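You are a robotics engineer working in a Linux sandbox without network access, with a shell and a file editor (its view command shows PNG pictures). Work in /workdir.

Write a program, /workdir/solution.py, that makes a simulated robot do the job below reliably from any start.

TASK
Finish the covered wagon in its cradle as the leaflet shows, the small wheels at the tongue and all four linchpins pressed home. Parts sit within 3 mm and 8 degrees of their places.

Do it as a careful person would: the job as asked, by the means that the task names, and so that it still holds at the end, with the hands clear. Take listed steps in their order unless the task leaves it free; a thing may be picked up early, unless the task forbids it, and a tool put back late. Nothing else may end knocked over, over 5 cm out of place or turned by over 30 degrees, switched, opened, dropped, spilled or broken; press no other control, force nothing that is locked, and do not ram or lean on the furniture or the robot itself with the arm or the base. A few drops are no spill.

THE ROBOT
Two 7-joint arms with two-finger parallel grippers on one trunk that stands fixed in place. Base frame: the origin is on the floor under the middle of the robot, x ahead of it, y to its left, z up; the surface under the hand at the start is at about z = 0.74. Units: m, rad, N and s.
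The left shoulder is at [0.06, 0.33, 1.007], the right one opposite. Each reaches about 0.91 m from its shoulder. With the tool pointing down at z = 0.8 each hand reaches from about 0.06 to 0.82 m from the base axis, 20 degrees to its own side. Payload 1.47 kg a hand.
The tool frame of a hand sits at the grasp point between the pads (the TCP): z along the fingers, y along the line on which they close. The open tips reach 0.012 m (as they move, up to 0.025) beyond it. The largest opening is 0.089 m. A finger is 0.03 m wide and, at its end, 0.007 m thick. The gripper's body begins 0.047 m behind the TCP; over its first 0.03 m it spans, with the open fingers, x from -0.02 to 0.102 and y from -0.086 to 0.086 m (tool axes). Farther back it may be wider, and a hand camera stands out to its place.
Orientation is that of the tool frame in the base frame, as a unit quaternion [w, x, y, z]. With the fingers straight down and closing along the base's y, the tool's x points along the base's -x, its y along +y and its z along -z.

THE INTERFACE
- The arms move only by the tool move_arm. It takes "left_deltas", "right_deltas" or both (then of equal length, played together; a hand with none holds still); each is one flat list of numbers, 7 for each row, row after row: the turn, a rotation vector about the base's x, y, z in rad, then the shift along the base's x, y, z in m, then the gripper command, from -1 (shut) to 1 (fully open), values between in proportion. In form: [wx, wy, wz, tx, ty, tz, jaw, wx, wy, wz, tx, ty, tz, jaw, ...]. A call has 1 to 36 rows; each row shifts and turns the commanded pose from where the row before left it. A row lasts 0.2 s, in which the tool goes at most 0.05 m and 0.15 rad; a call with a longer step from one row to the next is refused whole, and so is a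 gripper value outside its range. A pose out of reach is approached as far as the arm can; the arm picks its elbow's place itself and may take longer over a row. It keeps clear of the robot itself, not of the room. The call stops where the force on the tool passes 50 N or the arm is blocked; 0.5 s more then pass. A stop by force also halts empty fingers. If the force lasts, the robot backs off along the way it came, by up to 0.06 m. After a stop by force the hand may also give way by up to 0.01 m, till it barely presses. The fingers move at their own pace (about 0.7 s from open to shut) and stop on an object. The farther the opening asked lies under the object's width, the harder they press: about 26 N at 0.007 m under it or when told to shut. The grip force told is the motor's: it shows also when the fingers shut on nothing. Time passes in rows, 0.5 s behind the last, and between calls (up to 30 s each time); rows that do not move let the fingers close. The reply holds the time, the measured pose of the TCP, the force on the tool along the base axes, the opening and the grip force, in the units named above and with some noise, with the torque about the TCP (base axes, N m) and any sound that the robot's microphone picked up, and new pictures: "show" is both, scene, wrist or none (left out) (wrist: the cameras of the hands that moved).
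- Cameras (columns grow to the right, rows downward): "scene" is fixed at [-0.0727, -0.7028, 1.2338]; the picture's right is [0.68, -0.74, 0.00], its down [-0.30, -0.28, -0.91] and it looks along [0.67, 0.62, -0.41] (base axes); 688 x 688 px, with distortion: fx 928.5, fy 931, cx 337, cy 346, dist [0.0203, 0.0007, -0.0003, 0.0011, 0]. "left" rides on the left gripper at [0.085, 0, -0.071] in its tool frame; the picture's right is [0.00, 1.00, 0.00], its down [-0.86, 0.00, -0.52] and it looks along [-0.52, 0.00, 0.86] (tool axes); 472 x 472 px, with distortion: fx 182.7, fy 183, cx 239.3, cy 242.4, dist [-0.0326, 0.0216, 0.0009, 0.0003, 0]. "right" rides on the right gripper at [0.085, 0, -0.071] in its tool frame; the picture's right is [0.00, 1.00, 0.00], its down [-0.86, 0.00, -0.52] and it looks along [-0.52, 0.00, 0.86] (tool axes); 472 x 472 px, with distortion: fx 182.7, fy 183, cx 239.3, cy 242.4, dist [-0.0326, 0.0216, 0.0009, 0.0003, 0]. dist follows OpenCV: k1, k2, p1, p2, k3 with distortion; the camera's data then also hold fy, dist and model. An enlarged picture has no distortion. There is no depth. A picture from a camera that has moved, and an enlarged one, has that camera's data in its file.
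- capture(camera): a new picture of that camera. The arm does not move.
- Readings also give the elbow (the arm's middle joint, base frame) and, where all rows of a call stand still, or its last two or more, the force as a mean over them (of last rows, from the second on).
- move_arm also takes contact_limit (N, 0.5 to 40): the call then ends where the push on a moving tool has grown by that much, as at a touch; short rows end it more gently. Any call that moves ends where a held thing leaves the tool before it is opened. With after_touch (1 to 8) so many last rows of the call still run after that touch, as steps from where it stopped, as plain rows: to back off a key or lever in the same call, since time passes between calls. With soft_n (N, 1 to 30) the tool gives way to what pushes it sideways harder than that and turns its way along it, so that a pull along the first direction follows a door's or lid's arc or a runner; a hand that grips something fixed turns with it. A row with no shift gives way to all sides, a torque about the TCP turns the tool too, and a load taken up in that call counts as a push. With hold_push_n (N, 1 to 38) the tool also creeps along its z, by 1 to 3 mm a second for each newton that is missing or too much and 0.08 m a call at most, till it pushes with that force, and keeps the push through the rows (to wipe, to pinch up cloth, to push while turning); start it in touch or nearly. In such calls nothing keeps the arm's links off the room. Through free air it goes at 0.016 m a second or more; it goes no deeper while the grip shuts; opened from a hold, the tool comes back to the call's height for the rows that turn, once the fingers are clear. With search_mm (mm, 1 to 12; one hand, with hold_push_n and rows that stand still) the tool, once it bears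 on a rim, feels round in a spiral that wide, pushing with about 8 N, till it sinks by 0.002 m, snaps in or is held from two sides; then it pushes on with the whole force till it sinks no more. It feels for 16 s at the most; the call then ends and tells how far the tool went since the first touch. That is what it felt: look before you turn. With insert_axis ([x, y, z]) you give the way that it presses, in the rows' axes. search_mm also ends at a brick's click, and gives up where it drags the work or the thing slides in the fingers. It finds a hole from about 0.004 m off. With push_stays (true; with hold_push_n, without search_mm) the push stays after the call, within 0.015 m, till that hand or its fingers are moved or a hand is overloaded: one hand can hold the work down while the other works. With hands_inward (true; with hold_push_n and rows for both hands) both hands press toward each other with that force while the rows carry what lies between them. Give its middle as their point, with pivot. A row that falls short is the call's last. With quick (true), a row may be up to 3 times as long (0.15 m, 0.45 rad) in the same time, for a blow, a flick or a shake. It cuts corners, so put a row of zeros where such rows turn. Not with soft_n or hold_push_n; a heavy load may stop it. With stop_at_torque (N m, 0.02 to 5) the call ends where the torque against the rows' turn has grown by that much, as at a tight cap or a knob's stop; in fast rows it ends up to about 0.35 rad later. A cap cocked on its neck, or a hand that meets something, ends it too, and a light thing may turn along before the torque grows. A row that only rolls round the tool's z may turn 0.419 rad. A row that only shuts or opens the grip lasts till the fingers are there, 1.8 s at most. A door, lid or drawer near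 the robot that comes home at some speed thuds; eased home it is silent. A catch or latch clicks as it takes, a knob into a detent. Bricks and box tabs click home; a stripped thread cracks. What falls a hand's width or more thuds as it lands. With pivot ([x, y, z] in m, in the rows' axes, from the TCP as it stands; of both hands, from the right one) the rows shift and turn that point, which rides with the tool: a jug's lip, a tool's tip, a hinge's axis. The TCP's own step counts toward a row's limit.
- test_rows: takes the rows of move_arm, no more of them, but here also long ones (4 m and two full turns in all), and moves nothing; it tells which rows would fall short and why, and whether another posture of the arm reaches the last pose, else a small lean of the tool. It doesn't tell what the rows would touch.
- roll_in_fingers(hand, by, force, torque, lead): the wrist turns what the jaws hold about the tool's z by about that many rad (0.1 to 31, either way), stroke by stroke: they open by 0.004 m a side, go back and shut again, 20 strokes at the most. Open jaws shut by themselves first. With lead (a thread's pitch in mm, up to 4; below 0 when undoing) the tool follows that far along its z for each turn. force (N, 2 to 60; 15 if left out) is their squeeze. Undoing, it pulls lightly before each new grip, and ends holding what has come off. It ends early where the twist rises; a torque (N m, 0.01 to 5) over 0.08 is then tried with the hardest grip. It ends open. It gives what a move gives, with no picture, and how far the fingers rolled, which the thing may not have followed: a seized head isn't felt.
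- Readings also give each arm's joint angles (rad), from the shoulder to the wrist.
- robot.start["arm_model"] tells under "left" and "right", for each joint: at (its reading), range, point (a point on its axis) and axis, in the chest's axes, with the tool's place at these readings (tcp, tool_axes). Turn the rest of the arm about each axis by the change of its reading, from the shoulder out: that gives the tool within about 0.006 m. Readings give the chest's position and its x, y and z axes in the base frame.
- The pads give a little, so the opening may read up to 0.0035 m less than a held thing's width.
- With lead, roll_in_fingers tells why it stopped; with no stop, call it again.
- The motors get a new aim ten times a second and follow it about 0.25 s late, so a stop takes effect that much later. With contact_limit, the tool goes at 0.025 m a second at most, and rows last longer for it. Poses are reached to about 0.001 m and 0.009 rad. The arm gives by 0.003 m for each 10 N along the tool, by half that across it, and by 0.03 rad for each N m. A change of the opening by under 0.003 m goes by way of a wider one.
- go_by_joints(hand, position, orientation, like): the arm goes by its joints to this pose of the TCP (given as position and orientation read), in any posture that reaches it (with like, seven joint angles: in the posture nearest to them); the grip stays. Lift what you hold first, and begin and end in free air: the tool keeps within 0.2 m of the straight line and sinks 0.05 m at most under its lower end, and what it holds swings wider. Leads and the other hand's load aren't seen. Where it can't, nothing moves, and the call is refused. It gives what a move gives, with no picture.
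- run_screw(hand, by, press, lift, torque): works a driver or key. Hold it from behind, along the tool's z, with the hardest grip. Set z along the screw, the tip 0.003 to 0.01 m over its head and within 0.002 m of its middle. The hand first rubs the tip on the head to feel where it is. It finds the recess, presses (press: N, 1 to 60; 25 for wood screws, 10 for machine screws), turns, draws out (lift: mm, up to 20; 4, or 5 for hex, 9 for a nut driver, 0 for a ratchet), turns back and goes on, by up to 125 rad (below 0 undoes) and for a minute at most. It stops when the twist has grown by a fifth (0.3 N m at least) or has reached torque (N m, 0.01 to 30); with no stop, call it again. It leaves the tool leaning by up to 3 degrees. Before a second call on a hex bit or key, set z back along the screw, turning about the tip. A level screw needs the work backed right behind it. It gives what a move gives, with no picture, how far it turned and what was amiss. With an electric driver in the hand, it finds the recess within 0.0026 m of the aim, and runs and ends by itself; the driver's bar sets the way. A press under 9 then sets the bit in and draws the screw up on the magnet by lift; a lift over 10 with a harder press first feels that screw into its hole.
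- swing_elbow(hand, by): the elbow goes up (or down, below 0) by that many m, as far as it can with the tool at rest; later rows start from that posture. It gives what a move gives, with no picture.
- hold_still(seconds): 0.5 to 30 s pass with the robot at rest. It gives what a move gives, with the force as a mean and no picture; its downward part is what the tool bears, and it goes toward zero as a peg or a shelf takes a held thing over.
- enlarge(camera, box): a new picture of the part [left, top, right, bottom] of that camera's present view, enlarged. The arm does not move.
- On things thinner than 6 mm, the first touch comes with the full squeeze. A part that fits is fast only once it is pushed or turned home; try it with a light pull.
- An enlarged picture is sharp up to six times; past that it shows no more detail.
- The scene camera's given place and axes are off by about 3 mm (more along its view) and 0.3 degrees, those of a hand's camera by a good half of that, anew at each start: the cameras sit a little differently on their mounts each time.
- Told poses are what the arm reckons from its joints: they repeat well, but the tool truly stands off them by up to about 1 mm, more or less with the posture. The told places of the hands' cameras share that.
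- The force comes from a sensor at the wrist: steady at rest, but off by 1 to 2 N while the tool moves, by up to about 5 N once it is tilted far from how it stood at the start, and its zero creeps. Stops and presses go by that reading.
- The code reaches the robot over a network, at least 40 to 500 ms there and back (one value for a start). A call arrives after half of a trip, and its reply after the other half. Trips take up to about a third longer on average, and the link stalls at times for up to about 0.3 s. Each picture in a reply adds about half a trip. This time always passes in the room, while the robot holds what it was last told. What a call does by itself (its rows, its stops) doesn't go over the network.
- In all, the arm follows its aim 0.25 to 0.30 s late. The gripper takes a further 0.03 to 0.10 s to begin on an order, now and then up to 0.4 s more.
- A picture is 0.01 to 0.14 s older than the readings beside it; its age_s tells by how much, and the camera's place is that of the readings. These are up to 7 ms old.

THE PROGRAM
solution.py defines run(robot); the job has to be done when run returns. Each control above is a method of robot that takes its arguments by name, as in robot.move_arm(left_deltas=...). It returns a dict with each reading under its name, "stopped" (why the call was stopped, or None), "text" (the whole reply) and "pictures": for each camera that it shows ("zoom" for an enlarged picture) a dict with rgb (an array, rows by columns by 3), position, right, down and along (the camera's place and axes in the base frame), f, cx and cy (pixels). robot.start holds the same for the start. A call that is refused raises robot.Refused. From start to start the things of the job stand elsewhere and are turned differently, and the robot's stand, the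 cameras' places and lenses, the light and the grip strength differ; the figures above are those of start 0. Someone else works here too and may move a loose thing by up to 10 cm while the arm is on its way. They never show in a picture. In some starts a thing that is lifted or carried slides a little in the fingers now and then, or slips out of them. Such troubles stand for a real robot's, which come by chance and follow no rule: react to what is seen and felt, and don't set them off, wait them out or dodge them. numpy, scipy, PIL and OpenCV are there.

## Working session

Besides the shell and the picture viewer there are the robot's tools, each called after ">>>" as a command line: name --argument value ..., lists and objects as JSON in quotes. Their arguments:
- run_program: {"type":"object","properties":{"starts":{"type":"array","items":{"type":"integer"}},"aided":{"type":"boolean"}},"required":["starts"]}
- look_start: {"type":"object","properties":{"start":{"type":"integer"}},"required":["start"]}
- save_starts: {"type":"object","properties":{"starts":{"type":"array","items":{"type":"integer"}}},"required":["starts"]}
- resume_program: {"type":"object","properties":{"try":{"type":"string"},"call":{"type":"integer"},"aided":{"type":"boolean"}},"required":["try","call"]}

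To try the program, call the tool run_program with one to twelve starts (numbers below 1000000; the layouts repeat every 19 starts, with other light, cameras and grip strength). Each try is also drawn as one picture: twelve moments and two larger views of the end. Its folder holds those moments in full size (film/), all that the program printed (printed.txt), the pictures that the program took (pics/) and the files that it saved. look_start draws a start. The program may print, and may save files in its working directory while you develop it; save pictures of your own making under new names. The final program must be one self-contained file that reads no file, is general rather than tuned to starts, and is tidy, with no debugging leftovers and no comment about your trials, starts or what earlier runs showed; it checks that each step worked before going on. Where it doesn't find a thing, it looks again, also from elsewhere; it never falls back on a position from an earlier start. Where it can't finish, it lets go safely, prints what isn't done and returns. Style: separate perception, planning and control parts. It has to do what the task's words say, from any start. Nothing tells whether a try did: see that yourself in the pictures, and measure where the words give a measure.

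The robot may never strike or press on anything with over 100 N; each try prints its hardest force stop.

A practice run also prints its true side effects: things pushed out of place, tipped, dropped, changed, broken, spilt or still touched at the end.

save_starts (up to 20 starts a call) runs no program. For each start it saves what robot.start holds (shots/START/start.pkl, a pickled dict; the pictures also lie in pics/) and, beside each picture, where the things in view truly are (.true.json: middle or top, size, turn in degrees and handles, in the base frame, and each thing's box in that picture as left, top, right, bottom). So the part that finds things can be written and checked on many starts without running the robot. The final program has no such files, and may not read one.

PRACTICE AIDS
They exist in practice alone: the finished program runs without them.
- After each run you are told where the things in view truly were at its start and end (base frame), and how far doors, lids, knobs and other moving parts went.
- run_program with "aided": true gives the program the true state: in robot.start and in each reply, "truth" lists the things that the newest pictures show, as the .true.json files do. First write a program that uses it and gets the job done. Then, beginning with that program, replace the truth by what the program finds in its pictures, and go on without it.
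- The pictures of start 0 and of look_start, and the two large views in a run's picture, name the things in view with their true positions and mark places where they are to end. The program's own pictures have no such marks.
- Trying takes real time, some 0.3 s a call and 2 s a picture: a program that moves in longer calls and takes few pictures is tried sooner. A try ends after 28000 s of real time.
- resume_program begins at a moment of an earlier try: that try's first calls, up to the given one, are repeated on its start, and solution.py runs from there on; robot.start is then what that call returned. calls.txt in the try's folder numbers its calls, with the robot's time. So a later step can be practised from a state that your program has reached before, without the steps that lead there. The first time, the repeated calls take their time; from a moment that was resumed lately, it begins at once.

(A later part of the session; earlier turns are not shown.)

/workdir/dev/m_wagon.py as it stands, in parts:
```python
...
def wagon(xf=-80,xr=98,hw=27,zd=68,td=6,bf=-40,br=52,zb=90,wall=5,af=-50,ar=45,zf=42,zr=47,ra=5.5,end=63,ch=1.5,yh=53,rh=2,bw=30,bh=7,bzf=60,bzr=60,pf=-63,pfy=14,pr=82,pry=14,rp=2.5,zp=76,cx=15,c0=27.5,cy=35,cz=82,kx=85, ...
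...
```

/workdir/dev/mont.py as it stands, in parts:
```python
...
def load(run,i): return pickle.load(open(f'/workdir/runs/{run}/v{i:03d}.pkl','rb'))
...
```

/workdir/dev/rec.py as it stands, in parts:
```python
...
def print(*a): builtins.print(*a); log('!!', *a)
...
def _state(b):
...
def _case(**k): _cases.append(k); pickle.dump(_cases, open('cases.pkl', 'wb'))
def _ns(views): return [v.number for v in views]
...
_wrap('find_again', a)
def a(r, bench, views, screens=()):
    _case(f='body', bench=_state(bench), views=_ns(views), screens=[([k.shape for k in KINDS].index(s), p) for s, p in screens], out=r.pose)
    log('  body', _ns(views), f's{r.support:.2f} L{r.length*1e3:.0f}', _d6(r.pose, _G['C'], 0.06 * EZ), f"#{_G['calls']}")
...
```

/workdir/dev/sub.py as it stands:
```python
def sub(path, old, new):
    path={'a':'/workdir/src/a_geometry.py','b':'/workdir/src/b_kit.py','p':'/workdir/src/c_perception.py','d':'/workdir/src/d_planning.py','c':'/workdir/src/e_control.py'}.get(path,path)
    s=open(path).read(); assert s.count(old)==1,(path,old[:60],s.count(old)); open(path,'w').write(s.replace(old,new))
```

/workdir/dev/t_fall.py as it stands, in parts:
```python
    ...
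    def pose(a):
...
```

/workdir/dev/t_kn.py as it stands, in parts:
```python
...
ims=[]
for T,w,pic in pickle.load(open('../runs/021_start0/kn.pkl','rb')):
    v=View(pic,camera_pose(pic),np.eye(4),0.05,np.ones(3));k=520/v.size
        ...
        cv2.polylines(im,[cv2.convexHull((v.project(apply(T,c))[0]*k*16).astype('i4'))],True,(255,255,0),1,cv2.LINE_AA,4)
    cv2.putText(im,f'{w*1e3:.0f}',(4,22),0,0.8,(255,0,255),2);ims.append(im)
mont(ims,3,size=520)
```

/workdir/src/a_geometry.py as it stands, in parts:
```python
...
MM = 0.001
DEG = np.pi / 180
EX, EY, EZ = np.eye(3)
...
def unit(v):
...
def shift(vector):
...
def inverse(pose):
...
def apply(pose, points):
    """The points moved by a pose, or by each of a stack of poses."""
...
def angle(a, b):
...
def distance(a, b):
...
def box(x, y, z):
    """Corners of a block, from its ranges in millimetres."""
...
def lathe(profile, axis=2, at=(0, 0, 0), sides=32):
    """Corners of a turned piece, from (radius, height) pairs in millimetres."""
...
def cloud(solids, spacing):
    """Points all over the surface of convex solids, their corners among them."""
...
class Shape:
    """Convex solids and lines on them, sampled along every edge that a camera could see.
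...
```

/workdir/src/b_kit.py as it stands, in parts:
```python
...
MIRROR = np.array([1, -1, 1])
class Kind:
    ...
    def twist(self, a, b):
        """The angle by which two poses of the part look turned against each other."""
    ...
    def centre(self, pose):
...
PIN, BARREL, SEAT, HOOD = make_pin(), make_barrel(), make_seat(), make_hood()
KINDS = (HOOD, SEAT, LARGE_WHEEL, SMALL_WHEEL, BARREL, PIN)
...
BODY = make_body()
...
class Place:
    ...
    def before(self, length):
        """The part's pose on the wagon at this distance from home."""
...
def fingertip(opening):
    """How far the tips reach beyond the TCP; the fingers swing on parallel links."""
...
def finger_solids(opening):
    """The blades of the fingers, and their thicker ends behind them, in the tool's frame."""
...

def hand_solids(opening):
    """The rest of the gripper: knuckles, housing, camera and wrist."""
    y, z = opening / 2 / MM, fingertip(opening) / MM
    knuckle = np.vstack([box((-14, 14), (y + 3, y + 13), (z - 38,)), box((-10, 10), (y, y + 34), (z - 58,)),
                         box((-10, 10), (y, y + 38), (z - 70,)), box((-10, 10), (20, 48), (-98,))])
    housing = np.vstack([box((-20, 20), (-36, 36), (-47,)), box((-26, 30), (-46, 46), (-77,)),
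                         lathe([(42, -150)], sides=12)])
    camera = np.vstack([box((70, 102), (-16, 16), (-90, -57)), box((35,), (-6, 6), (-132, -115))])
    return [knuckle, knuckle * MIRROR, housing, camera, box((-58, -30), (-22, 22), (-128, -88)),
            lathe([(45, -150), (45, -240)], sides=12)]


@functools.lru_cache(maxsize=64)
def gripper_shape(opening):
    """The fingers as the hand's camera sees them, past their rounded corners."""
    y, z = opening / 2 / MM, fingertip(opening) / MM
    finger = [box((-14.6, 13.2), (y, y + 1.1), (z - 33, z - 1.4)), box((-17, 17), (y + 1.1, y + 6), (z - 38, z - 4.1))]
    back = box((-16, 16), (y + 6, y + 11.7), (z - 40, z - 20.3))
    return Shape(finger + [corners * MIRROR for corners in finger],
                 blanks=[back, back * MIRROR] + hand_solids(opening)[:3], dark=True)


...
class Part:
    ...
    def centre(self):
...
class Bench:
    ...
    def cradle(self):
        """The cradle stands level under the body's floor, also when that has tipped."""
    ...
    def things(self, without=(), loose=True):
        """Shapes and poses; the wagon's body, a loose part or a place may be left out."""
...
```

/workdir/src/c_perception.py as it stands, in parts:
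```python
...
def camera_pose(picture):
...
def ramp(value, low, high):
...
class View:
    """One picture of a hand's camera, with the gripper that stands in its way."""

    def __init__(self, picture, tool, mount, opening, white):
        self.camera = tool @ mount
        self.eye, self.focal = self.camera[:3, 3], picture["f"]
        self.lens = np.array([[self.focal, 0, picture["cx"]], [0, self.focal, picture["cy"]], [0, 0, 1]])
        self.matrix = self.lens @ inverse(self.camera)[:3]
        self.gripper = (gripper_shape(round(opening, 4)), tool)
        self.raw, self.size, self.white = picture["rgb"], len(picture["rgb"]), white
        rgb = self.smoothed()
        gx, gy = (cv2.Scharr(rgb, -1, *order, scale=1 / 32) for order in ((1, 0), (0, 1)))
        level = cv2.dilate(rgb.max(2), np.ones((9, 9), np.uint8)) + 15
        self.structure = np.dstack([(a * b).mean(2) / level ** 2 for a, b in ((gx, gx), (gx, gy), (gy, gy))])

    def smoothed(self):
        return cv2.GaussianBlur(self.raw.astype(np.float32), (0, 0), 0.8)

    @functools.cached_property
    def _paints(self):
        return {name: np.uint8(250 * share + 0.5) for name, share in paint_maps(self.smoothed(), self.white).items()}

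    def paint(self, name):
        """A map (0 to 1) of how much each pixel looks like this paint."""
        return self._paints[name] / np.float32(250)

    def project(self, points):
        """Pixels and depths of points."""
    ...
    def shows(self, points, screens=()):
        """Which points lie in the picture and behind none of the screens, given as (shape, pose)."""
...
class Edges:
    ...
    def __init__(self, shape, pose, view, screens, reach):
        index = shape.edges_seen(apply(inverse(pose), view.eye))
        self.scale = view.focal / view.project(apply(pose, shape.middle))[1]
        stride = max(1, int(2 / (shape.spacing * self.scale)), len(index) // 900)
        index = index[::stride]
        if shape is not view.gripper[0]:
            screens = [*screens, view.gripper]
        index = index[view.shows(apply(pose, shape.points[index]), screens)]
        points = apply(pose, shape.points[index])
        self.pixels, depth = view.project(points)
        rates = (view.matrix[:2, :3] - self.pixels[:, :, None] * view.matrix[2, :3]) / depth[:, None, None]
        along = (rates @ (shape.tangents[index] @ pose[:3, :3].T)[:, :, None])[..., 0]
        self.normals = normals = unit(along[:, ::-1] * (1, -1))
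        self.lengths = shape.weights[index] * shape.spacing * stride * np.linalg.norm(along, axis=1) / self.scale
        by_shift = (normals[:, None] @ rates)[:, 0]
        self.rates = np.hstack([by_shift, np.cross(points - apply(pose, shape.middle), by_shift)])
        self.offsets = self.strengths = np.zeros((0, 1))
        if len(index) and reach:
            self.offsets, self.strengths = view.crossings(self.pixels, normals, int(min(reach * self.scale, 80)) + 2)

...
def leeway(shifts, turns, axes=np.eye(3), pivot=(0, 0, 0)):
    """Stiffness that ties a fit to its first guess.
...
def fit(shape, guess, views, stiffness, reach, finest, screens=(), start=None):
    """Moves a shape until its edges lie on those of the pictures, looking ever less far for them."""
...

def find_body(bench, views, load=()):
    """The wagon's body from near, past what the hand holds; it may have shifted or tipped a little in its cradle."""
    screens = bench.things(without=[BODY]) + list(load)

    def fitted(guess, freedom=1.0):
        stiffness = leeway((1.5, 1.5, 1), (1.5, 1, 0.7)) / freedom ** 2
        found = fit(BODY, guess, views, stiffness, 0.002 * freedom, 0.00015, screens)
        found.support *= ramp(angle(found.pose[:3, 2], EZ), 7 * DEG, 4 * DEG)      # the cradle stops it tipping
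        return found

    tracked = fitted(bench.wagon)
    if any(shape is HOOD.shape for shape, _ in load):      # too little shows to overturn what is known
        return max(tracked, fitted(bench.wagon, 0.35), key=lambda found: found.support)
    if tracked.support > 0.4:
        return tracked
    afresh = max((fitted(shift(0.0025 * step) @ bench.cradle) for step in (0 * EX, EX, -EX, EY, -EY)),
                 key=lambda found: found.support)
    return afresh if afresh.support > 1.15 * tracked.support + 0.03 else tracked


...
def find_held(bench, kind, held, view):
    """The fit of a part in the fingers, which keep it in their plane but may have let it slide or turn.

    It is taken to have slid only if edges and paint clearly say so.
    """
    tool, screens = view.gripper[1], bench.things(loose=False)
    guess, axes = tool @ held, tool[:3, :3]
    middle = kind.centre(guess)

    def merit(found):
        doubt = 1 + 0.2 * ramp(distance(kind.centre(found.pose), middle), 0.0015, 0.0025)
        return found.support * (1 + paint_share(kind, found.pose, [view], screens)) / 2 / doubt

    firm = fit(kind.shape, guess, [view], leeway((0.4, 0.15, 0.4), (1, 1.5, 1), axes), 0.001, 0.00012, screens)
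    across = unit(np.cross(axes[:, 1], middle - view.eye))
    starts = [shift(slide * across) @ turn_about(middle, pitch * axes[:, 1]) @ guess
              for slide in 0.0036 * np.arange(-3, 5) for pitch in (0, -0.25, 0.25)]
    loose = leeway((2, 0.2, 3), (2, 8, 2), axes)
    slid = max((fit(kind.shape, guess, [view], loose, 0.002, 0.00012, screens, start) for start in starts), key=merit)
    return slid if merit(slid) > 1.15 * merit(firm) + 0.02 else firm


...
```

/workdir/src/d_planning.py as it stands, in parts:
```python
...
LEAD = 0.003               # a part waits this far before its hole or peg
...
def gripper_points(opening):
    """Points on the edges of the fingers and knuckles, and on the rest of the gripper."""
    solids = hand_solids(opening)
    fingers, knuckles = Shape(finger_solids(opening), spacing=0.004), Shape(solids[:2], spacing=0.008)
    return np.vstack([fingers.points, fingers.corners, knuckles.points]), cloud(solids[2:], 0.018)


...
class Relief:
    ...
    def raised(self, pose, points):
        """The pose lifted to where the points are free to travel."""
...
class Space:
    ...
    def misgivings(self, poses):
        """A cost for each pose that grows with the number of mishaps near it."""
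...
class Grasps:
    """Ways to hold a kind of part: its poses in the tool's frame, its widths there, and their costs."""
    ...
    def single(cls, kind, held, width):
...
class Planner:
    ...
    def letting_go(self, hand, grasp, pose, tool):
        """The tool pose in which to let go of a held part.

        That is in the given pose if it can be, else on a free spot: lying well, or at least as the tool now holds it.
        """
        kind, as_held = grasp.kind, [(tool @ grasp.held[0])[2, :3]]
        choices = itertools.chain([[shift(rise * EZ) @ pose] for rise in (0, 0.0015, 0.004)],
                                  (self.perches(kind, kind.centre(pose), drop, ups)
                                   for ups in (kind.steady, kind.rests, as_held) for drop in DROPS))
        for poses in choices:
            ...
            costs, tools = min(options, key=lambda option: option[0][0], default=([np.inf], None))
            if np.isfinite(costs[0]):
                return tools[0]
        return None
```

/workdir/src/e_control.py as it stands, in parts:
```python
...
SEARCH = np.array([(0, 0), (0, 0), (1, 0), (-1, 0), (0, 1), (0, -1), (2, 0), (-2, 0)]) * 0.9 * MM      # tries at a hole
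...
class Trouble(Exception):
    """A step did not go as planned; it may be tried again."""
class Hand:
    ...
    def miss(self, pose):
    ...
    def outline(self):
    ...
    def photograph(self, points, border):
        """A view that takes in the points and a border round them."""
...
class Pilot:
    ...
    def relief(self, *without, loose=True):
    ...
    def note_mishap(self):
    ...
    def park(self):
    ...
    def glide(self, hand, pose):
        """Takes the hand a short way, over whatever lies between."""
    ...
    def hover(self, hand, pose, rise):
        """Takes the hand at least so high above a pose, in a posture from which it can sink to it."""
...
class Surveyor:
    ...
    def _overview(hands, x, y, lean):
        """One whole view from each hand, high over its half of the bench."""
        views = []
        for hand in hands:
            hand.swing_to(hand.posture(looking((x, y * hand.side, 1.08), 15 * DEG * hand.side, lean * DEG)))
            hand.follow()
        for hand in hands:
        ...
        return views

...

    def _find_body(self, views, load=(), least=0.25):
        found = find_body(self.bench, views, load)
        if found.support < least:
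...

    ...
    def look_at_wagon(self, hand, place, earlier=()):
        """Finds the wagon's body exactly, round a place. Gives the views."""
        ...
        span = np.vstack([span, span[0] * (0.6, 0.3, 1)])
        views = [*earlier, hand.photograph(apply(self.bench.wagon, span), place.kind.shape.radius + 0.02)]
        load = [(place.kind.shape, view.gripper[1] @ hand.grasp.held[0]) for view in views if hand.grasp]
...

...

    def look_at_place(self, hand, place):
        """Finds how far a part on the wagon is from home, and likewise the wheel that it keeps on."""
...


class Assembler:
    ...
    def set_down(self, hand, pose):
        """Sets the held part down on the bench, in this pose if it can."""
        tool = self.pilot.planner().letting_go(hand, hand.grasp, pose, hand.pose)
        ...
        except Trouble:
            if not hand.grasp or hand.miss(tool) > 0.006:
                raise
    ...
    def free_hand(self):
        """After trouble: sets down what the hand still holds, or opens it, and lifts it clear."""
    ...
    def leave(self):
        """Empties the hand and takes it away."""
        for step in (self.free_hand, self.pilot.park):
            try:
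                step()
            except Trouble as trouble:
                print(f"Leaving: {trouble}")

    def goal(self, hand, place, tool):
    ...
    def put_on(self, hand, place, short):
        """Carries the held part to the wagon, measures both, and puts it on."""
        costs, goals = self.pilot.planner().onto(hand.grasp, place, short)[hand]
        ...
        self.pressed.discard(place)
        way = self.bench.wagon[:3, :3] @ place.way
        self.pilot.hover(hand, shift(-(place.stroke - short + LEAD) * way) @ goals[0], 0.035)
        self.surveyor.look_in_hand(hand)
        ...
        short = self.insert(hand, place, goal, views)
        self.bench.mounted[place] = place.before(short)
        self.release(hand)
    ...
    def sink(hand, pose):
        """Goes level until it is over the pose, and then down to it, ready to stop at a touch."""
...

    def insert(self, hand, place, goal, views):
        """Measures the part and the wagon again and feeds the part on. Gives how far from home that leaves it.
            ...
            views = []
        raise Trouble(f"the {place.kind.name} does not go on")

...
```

View /tmp/m.png

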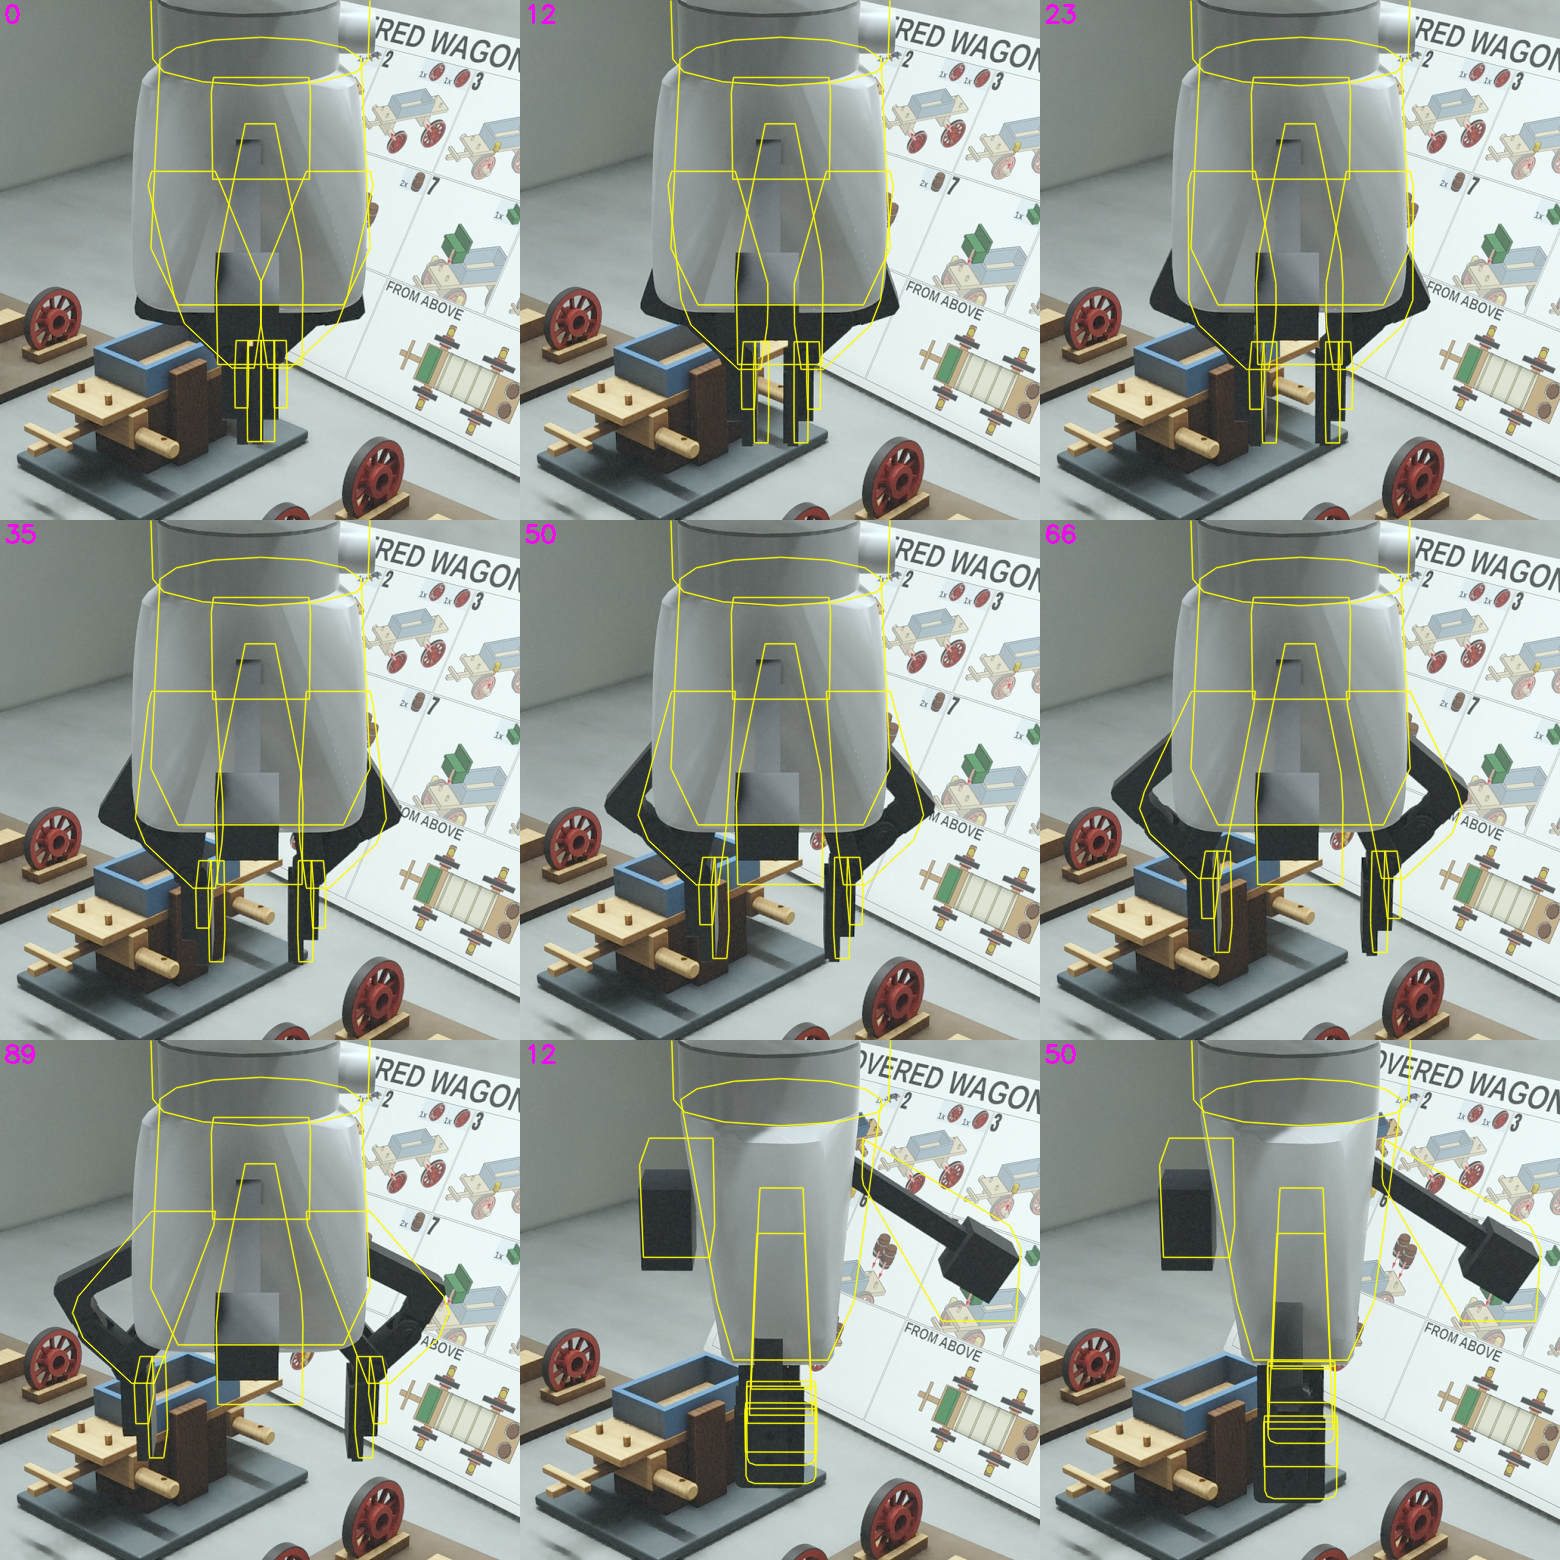

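```bash
cd /workdir/dev; cat > t_kn2.py <<'E'
from ro import *
ims=[];S=5
D=pickle.load(open('../runs/021_start0/kn.pkl','rb'))
for i in (0,1,3,4,5,6):
    T,w,pic=D[i]
    v=View(pic,camera_pose(pic),np.eye(4),0.05,np.ones(3))
    T=T@shift((0,-0.0048*float(sys.argv[1]),0.0012))
    z,y=np.mgrid[-100*S:30*S,0:100*S]/S*MM
    P=apply(T,np.dstack([0*y,y*float(sys.argv[2]),z]))
    im=cv2.remap(v.raw,v.project(P)[0].astype('f'),None,cv2.INTER_LINEAR)
    im=(255*(im/255.)**0.5).astype('u1');g=im.copy()
    for a in range(0,100,10): cv2.line(g,(a*S,0),(a*S,999),(255,0,0),1);cv2.putText(g,str(a),(a*S+2,640),0,0.4,(255,255,0),1)
    for a in range(-100,30,10): cv2.line(g,(0,(a+100)*S),(999,(a+100)*S),(255,0,0),1);cv2.putText(g,str(a),(465,(a+100)*S-2),0,0.4,(255,0,255),1)
    im=cv2.addWeighted(im,0.5,g,0.5,0)
    for c in finger_solids(w)+hand_solids(w)[:3]:
        cv2.polylines(im,[cv2.convexHull(((c[:,1:]/MM+(0,100))*S*16).astype('i4'))],True,(0,255,0),1,cv2.LINE_AA,4)
    cv2.putText(im,f'{w*1e3:.0f}',(4,22),0,0.8,(255,0,255),2);ims.append(im)
cv2.imwrite('/tmp/m.png',np.vstack([np.hstack(ims[:3]),np.hstack(ims[3:])])[...,::-1])
E
python3 t_kn2.py 1 1
```

```text
(no output)
```

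View /tmp/m.png

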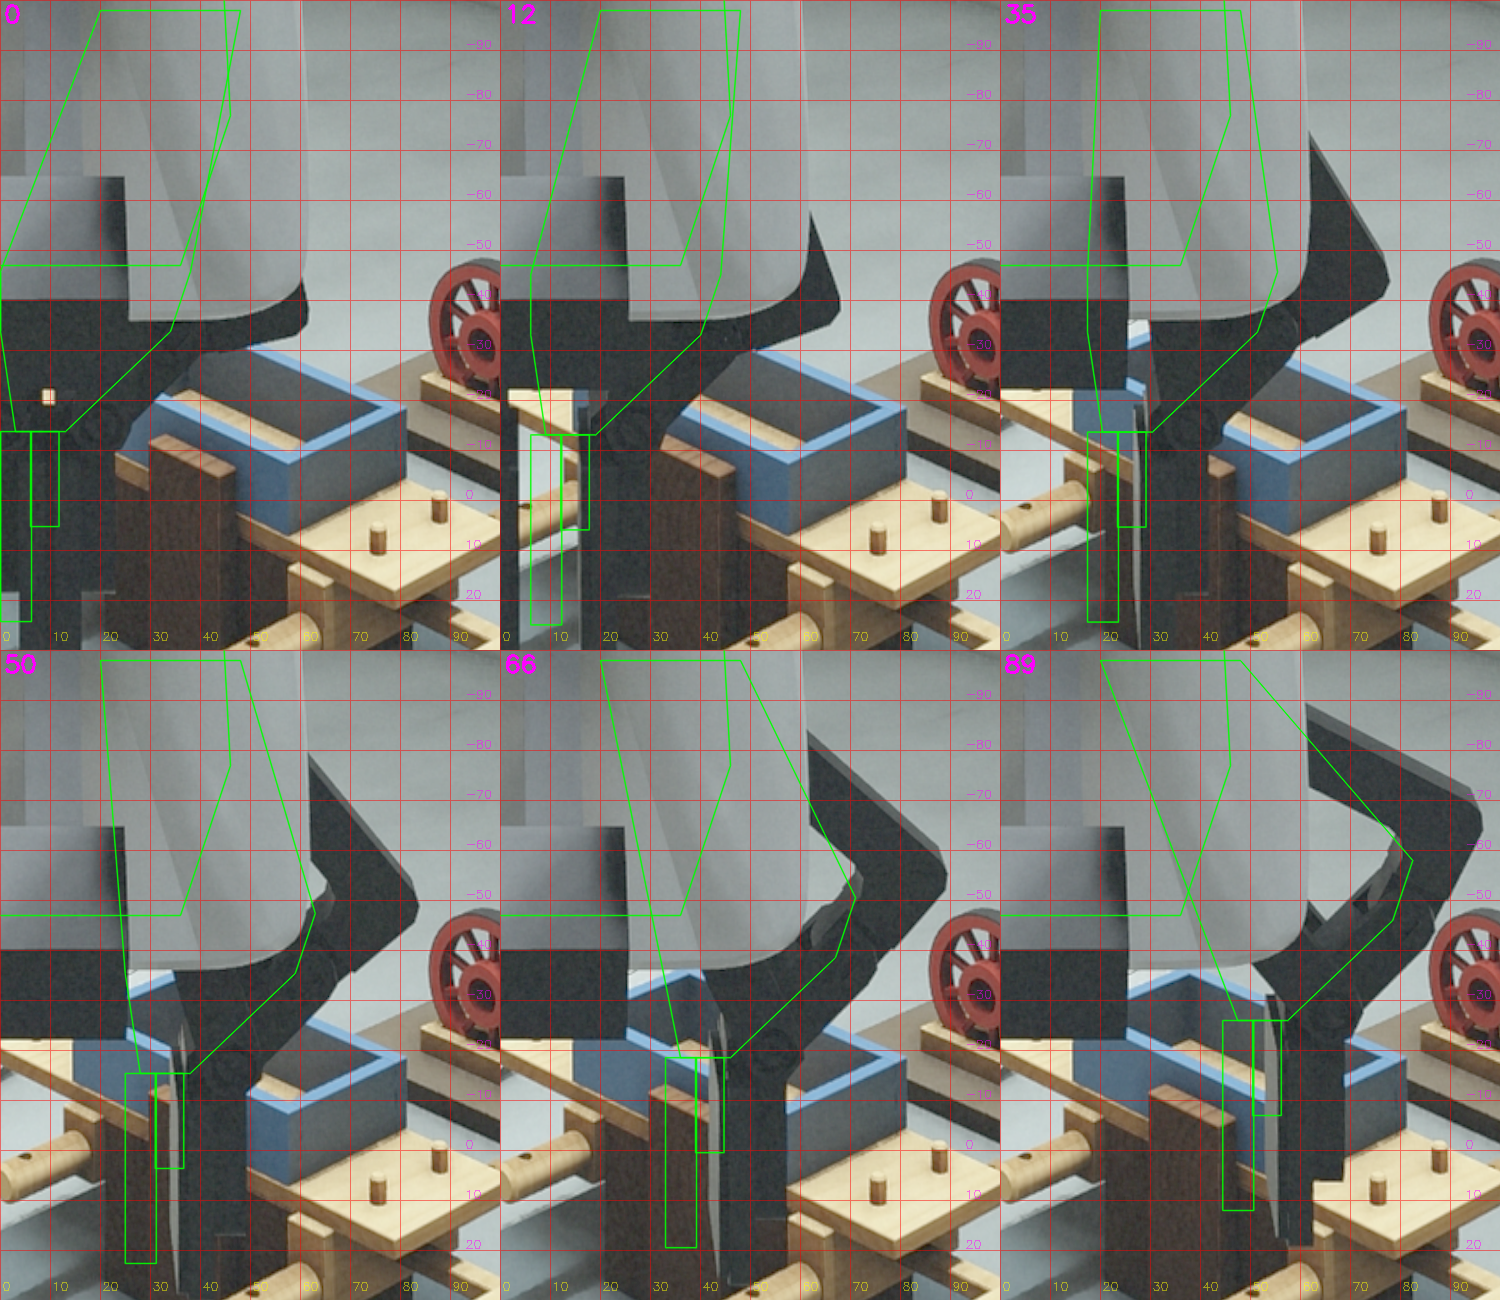

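```bash
cd /workdir/dev; export OMP_NUM_THREADS=1 OPENBLAS_NUM_THREADS=1; cp -r ../src /tmp/src_020; cat t_plan.py; python3 - <<'E'
from sub import sub
s=open('/workdir/src/b_kit.py').read()
i=s.index('def hand_solids('); j=s.index('@functools.lru_cache(maxsize=64)')
s=s[:i]+'''def knuckle_solids(opening):
    """The links that carry the fingers, and the near end of the housing."""
    y, z = opening / 2 / MM, fingertip(opening) / MM
    knuckle = np.vstack([box((-14, 14), (y + 3, y + 15), (z - 38,)), box((-10, 10), (y, y + 34), (z - 58,)),
                         box((-10, 10), (y, y + 34), (z - 68,)), box((-10, 10), (20, 48), (-98,))])
    elbow = np.vstack([box((-7, 7), (y + 30,), (z - 56,)), box((-7, 7), (52.5 + 0.78 * y,), (-36 - y / 2, -46 - y / 2)),
                       box((-7, 7), (40,), (-92,))])
    cuff = np.vstack([box((-20, 20), (-41, 41), (-47,)), box((-21, 21), (-50, 50), (-56, -77))])
    return [knuckle, knuckle * MIRROR, elbow, elbow * MIRROR, cuff]


# The rest of the gripper: housing, camera, plug and wrist. A wide margin is kept round these.
HAND_SOLIDS = [np.vstack([box((-20, 20), (-36, 36), (-47,)), box((-26, 30), (-46, 46), (-77,)),
                          lathe([(42, -150)], sides=12)]),
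               np.vstack([box((70, 102), (-16, 16), (-90, -57)), box((35,), (-6, 6), (-132, -115))]),
               box((-55, -30), (-16, 16), (-122, -80)), lathe([(45, -150), (45, -240)], sides=12)]


'''+s[j:]
s=s.replace("blanks=[back, back * MIRROR] + hand_solids(opening)[:3], dark=True)","blanks=[back, back * MIRROR, *knuckle_solids(opening), HAND_SOLIDS[0]], dark=True)")
s=s.replace('''    @functools.cached_property
    def attitudes(self):''','''    def has_moved(self, a, b):
        """Whether two poses of the part differ by more than a close look can err."""
        return distance(self.centre(a), self.centre(b)) > 0.002 or self.twist(a, b) > 3.5 * DEG

    @functools.cached_property
    def attitudes(self):''')
open('/workdir/src/b_kit.py','w').write(s)
sub('d','''    solids = hand_solids(opening)
    fingers, knuckles = Shape(finger_solids(opening), spacing=0.004), Shape(solids[:2], spacing=0.008)
    return np.vstack([fingers.points, fingers.corners, knuckles.points]), cloud(solids[2:], 0.018)''','''    fingers, knuckles = Shape(finger_solids(opening), spacing=0.004), Shape(knuckle_solids(opening), spacing=0.008)
    points = np.vstack([fingers.points, fingers.corners, knuckles.points[knuckles.points[:, 2] > -0.08]])
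    return points, cloud(HAND_SOLIDS, 0.018)''')
sub('d','''            if np.isfinite(costs[0]):
                return tools[0]''','''            if np.isfinite(costs[0]) and self.spaces[hand].misgivings(tools) < 2:
                return tools[0]''')
# perception
sub('p','''    """One picture of a hand's camera, with the gripper that stands in its way."""''','''    """One picture of a hand's camera, with the gripper and the load that stand in its way."""''')
sub('p','''        self.gripper = (gripper_shape(round(opening, 4)), tool)
''','''        self.gripper, self.load = (gripper_shape(round(opening, 4)), tool), []
''')
sub('p','screens = [*screens, view.gripper]\n','screens = [*screens, view.gripper, *view.load]\n')
s=open('/workdir/src/c_perception.py').read()
i=s.index('def find_body('); j=s.index('    if tracked.support > 0.4:')
s=s[:i]+'''def find_body(bench, views):
    """The wagon's body from near; it may have shifted or tipped a little in its cradle."""
    screens = bench.things(without=[BODY])

    def fitted(guess):
        found = fit(BODY, guess, views, leeway((1.5, 1.5, 1), (1.5, 1, 0.7)), 0.002, 0.00015, screens)
        found.support *= ramp(angle(found.pose[:3, 2], EZ), 7 * DEG, 4 * DEG)      # the cradle stops it tipping
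        return found

    tracked = fitted(bench.wagon)
'''+s[j:]
open('/workdir/src/c_perception.py','w').write(s)
sub('p','''    It is taken to have slid only if edges and paint clearly say so.
''','''    It is taken to have slid only if edges and paint clearly say so. The seat's rounded edges belie its distance
    and its tilt, so those are kept as they were.
''')
sub('p','''    firm = fit(kind.shape, guess, [view], leeway((0.4, 0.15, 0.4), (1, 1.5, 1), axes), 0.001, 0.00012, screens)
    across = unit(np.cross(axes[:, 1], middle - view.eye))
''','''    across = unit(np.cross(axes[:, 1], middle - view.eye))
    depth, tilt = (0.06, 0.1) if kind is SEAT else (0.4, 1.5)
    tight = leeway((0.4, 0.15, depth), (1, tilt, 1), np.c_[across, axes[:, 1], np.cross(across, axes[:, 1])])
    firm = fit(kind.shape, guess, [view], tight, 0.001, 0.00012, screens)
''')
# control
sub('c','''    def _find_body(self, views, load=(), least=0.25):
        found = find_body(self.bench, views, load)''','''    def _find_body(self, views, least=0.25):
        found = find_body(self.bench, views)''')
s=open('/workdir/src/e_control.py').read()
i=s.index('        views = [*earlier, hand.photograph('); j=s.index('    def look_at_place(')
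s=s[:i]+'''        view = hand.photograph(apply(self.bench.wagon, span), place.kind.shape.radius + 0.02)
        if hand.grasp:
            view.load = [(place.kind.shape, hand.pose @ hand.grasp.held[0])]
        self._find_body([*earlier, view])
        return [*earlier, view]

    def look_past_load(self, hand, place):
        """Like look_at_wagon; but the hood, which would hide the whole box, is drawn back first."""
        if place.kind is HOOD:
            back = shift(-0.09 * unit(hand.aim[:3, 0] * (1, 1, 0))) @ hand.aim
            self.pilot.glide(hand, self.pilot.relief().raised(back, hand.outline()))
        return self.look_at_wagon(hand, place)

    def _find_held(self, hand):
        """The pose of the held part in the tool's frame, and how well it shows."""
        kind = hand.part.kind
        view = hand.photograph(apply(hand.pose @ hand.gripped, kind.shape.corners), 0.008)
        found = find_held(self.bench, kind, hand.gripped, view)
        return inverse(hand.pose) @ found.pose, found.support

    def look_in_hand(self, hand):
        """Finds how the part truly sits in the fingers.

        Each look starts from where it was gripped or has last slid to, so that small errors do not add up.
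        """
        kind, (held, support) = hand.part.kind, self._find_held(hand)
        if support < 0.12:
            raise Trouble(f"the {kind.name} does not sit in the fingers as it should")
        hand.grasp = Grasps.single(kind, held, hand.grasp.widths[0])
        if kind.has_moved(held, hand.gripped):
            hand.gripped = held

    def has_slid(self, hand):
        """Whether the part has moved in the fingers since it was last measured there."""
        held, support = self._find_held(hand)
        return support < 0.12 or hand.part.kind.has_moved(held, hand.grasp.held[0])

'''+s[j:]
i=s.index('        way = self.bench.wagon[:3, :3] @ place.way\n        self.pilot.hover(hand, shift(-(place.stroke'); j=s.index('        self.bench.mounted[place] = place.before(short)')
s=s[:i]+'''        short = self.insert(hand, place, goals[0], short)
'''+s[j:]
i=s.index('    def insert(self'); j=s.index('            way = self.bench.wagon[:3, :3] @ place.way\n            across')
s=s[:i]+'''    def approach(self, hand, place, goal, short):
        """Measures the held part and the wagon from above, in good light, and sinks to where the part starts on.

        Gives the goal, and how far from home it is, as they are then known.
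        """
        way = self.bench.wagon[:3, :3] @ place.way
        for _ in range(3):
            self.pilot.hover(hand, shift(-(place.stroke - short + LEAD) * way) @ goal, 0.035)
            self.surveyor.look_in_hand(hand)
            views = self.surveyor.look_past_load(hand, place)
            goal, short = self.goal(hand, place, goal)
            self.sink(hand, shift(-(place.stroke - short + LEAD + 0.002) * way) @ goal)
            if not self.surveyor.has_slid(hand):
                break
        self.surveyor.look_at_wagon(hand, place, views)
        return self.goal(hand, place, goal)

    def insert(self, hand, place, goal, short):
        """Feeds the part on. Gives how far from home that leaves it.

        Where the part meets the rim, it is drawn back, measured anew and tried a little aside.
        """
        for deeper, aside in SEARCH:
            goal, short = self.approach(hand, place, goal, short)
'''+s[j:]
s=s.replace("            views = []\n        raise Trouble(f\"the {place.kind.name} does not go on\")","        raise Trouble(f\"the {place.kind.name} does not go on\")")
open('/workdir/src/e_control.py','w').write(s)
sub('c','"""Carries the held part to the wagon, measures both, and puts it on."""','"""Carries the held part to the wagon, puts it on, and checks that it stays there."""')
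sub('c','''        """Sets the held part down on the bench, in this pose if it can."""''','''        """Sets the held part down on the bench, in this pose if it can. An early touch near the end will do."""''')
sub('c','hand.miss(tool) > 0.006:','hand.miss(tool) > 0.025:')
sub('c','''        """Empties the hand and takes it away."""
        for step in (self.free_hand, self.pilot.park):
            try:
                step()
            except Trouble as trouble:
                print(f"Leaving: {trouble}")
''','''        """Empties the hand, at several spots if need be, and takes it away."""
        for _ in range(5):
            try:
                self.free_hand()
                self.pilot.park()
                return
            except Trouble as trouble:
                print(f"Leaving: {trouble}")
                self.pilot.note_mishap()
''')
sub('/workdir/dev/rec.py','''def a(r, bench, views, screens=()):
    _case(f='body', bench=_state(bench), views=_ns(views), screens=[([k.shape for k in KINDS].index(s), p) for s, p in screens], out=r.pose)''','''def a(r, bench, views):
    _case(f='body', bench=_state(bench), views=_ns(views), screens=[([k.shape for k in KINDS].index(s), p) for v in views for s, p in v.load], out=r.pose)''')
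E
./build.sh dev/rec.py;  awk 'length>120{print FILENAME": "FNR}' /workdir/src/*.py; grep -n "hand_solids" ../src/*.py; sed -n '/def put_on/,/def feed/p' ../src/e_control.py
```

```text
from off import *
def setup(s):
    run=RUNS[s];C=cradle(run);start=pickle.load(open(run+'/truth.pkl','rb'))['start']
    b=Bench(C);t=[t for t in truth(run) if 'leaflet' in t['name']][0];L=shift([*t['centre'][:2],TABLE])@turn(EZ*(t['yaw']+90)*DEG)@shift([-0.0965,0,0])
    b.furniture=dict(boards(run)+[(LEAFLET,L)])
    for t in truth(run):
        if t['name'] in NAMES:
            k=NAMES[t['name']];P=tpose(t)
            if 'wheel' not in k.name and t['tilt']>45:
                P=k.resting(-EZ if t['tilt']>150 else {PIN:EY,HOOD:EX,SEAT:-EY}[k],np.array([*t['centre'][:2],0.749 if t['foot_top_z'][0]>0.745 else 0.74]),t['yaw']*DEG)
            b.loose.append(Part(k,k.levelled(P,0.1)))
    arms={n:Arm(start,n) for n in('right','left')};links={}
    for n,sd in(('right',-1),('left',1)):
        P=looking((0.32,0.33*sd,1.32),np.pi)[None];links[n]=arms[n].skeleton(arms[n].solve(P,arms[n].seeds(P,0))[0][0])
    return b,arms,links
def planner(b,arms,links,part,tight=False):
    r=Relief(b.cradle,b.things([part]));return Planner(b,r,{n:Space(arms[n],r,links['left' if n=='right' else 'right'],[]) for n in arms},tight)
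def desc(T): 
    return f"lean{angle(-T[:3,2],EZ)/DEG*np.sign(T[2,0]+1e-9):.0f} cant{np.arcsin(T[2,1])/DEG:.0f} cam{np.arctan2(T[1,0],T[0,0])/DEG:.0f}"
def go(s,verbose=False,odd=None):
    b,arms,links=setup(s);o=f'{s}:'
    if odd: odd(b)
    for place in PLACES:
        t0=time.time();m=cheapest([planner(b,arms,links,p).direct(p,place) for p in b.loose if p.kind is place.kind]);tag=''
        if m is None or m.cost>8:
            ps=[p for p in b.loose if p.kind is place.kind];d=cheapest([planner(b,arms,links,p).detour(p,place) for p in ps]);old=m
            m=cheapest([m,d]);tag=('D' if m is d else f'(d{d.cost:.0f})' if d else '(-)')+(f'[{old.cost:.0f}]' if old and m is d else '')
            if m is None: o+=' NONE';b.loose.remove(ps[0]);continue
        if verbose:
            c,T=planner(b,arms,links,m.part).onto(m.grasp,place,m.short)[m.hand]
            k=place.kind;cc=apply(m.grasp.held[0],[g for g in k.grips if g[1]==m.grasp.widths[0]][0][2].mean(0))
            print(place.name,m.hand,tag,round(m.cost,1),m.short,'side,depth',(np.array([cc[0],fingertip(m.grasp.widths[0])-cc[2]])*1000).round(1),'pick',desc(m.pick),'place',desc(T[0]),round(c[0],1),f'{time.time()-t0:.1f}s')
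        o+=f' {tag}{m.hand[0]}{m.cost:.0f}';b.loose.remove(m.part)
        if len(place.shorts)>1 or m.short:
            q=planner(b,arms,links,None).push(place,place.shorts[-1]);o+=('s' if m.short and place.kind is PIN else '')+('!' if q is None else f'+{q.cost/2:.0f}')
            if verbose and q: print('   push',q.hand,desc(q.pick),(q.pick[:3,3]-(b.wagon@place.pose)[:3,3])*1000)
        b.mounted[place]=place.pose
    return o
if __name__=='__main__':
    if len(sys.argv)>1: go(int(sys.argv[1]),True)
    else:
        from multiprocessing import Pool
        for o in Pool(2).imap(go,list(RUNS)): print(o,flush=True)
    def put_on(self, hand, place, short):
        """Carries the held part to the wagon, puts it on, and checks that it stays there."""
        costs, goals = self.pilot.planner().onto(hand.grasp, place, short)[hand]
        if not np.isfinite(costs[0]):
            raise Trouble(f"the {place.kind.name} cannot go on as it is held")
        self.pressed.discard(place)
        short = self.insert(hand, place, goals[0], short)
        self.bench.mounted[place] = place.before(short)
        self.release(hand)
        if not (short and place.kind in PUSHED):
            self.surveyor.look_at_place(hand, place)

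    @staticmethod
    def sink(hand, pose):
        """Goes level until it is over the pose, and then down to it, ready to stop at a touch."""
        hand.follow(shift((hand.aim - pose)[2, 3] * EZ) @ pose, pose, step=0.005, contact_limit=6)

    def approach(self, hand, place, goal, short):
        """Measures the held part and the wagon from above, in good light, and sinks to where the part starts on.

        Gives the goal, and how far from home it is, as they are then known.
        """
        way = self.bench.wagon[:3, :3] @ place.way
        for _ in range(3):
            self.pilot.hover(hand, shift(-(place.stroke - short + LEAD) * way) @ goal, 0.035)
            self.surveyor.look_in_hand(hand)
            views = self.surveyor.look_past_load(hand, place)
            goal, short = self.goal(hand, place, goal)
            self.sink(hand, shift(-(place.stroke - short + LEAD + 0.002) * way) @ goal)
            if not self.surveyor.has_slid(hand):
                break
        self.surveyor.look_at_wagon(hand, place, views)
        return self.goal(hand, place, goal)

    def insert(self, hand, place, goal, short):
        """Feeds the part on. Gives how far from home that leaves it.

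        Where the part meets the rim, it is drawn back, measured anew and tried a little aside.
        """
        for deeper, aside in SEARCH:
            goal, short = self.approach(hand, place, goal, short)
            way = self.bench.wagon[:3, :3] @ place.way
            across = unit(np.cross(way, goal[:3, :3] @ (hand.grasp.held[0][:3, 3] - EYE)))
            aim = shift(deeper * np.cross(across, way) + aside * across) @ goal
            back = place.stroke - short + LEAD
            hand.follow(shift(-back * way) @ aim, step=0.005)
            if self.feed(hand, place, aim, way, short):
                return short
            hand.follow(shift(((aim - hand.aim)[:3, 3] @ way - back - 0.002) * way) @ hand.aim, step=0.005)
        raise Trouble(f"the {place.kind.name} does not go on")

    def feed(self, hand, place, goal, way, short):
```

```bash
cd /workdir; ls; wc -l src/*.py solution.py; cat dev/build.sh; ls dev; ls tries 2>/dev/null | tail -20
```

```text
__pycache__
dev
dump.py
pics
runs
shots
solution.py
src
start0
   190 src/a_geometry.py
   324 src/b_kit.py
   526 src/c_perception.py
   519 src/d_planning.py
   672 src/e_control.py
  2326 solution.py
  4557 total
#!/bin/bash
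cd /workdir
cat src/*.py "$@" > solution.py
python3 -m py_compile solution.py
C0.pkl
build.sh
dims.py
drop.py
e1.py
e2.py
e3.py
e4.py
e5.py
g_over.py
kin0.py
knuckle.py
lg.sh
m_finger.py
m_finger2.py
m_parts.py
m_wagon.py
meas.py
mont.py
off.py
plan1.py
rec.py
ro.py
s1.py
show.py
slid.pkl
sub.py
t1.py
t_again.py
t_anchor.py
t_bias.py
t_board.py
t_body.py
t_cal.py
t_case.py
t_col.py
t_cov.py
t_dbg.py
t_drift.py
t_fall.py
t_fing.py
t_hole.py
t_hood.py
t_hood2.py
t_hoodbody.py
t_keep.py
t_kn.py
t_kn2.py
t_lev.py
t_mem.py
t_miss.py
t_odd.py
t_paint.py
t_parts.py
t_plan.py
t_push2.py
t_push7.py
t_ref.py
t_scen.py
t_seat.py
t_slid.py
t_slid2.py
t_surv.py
t_tour.py
t_v.py
t_wag.py
tmp_a.py
topview.py
tri.py
tries.py
tune.py
xlib.py
```

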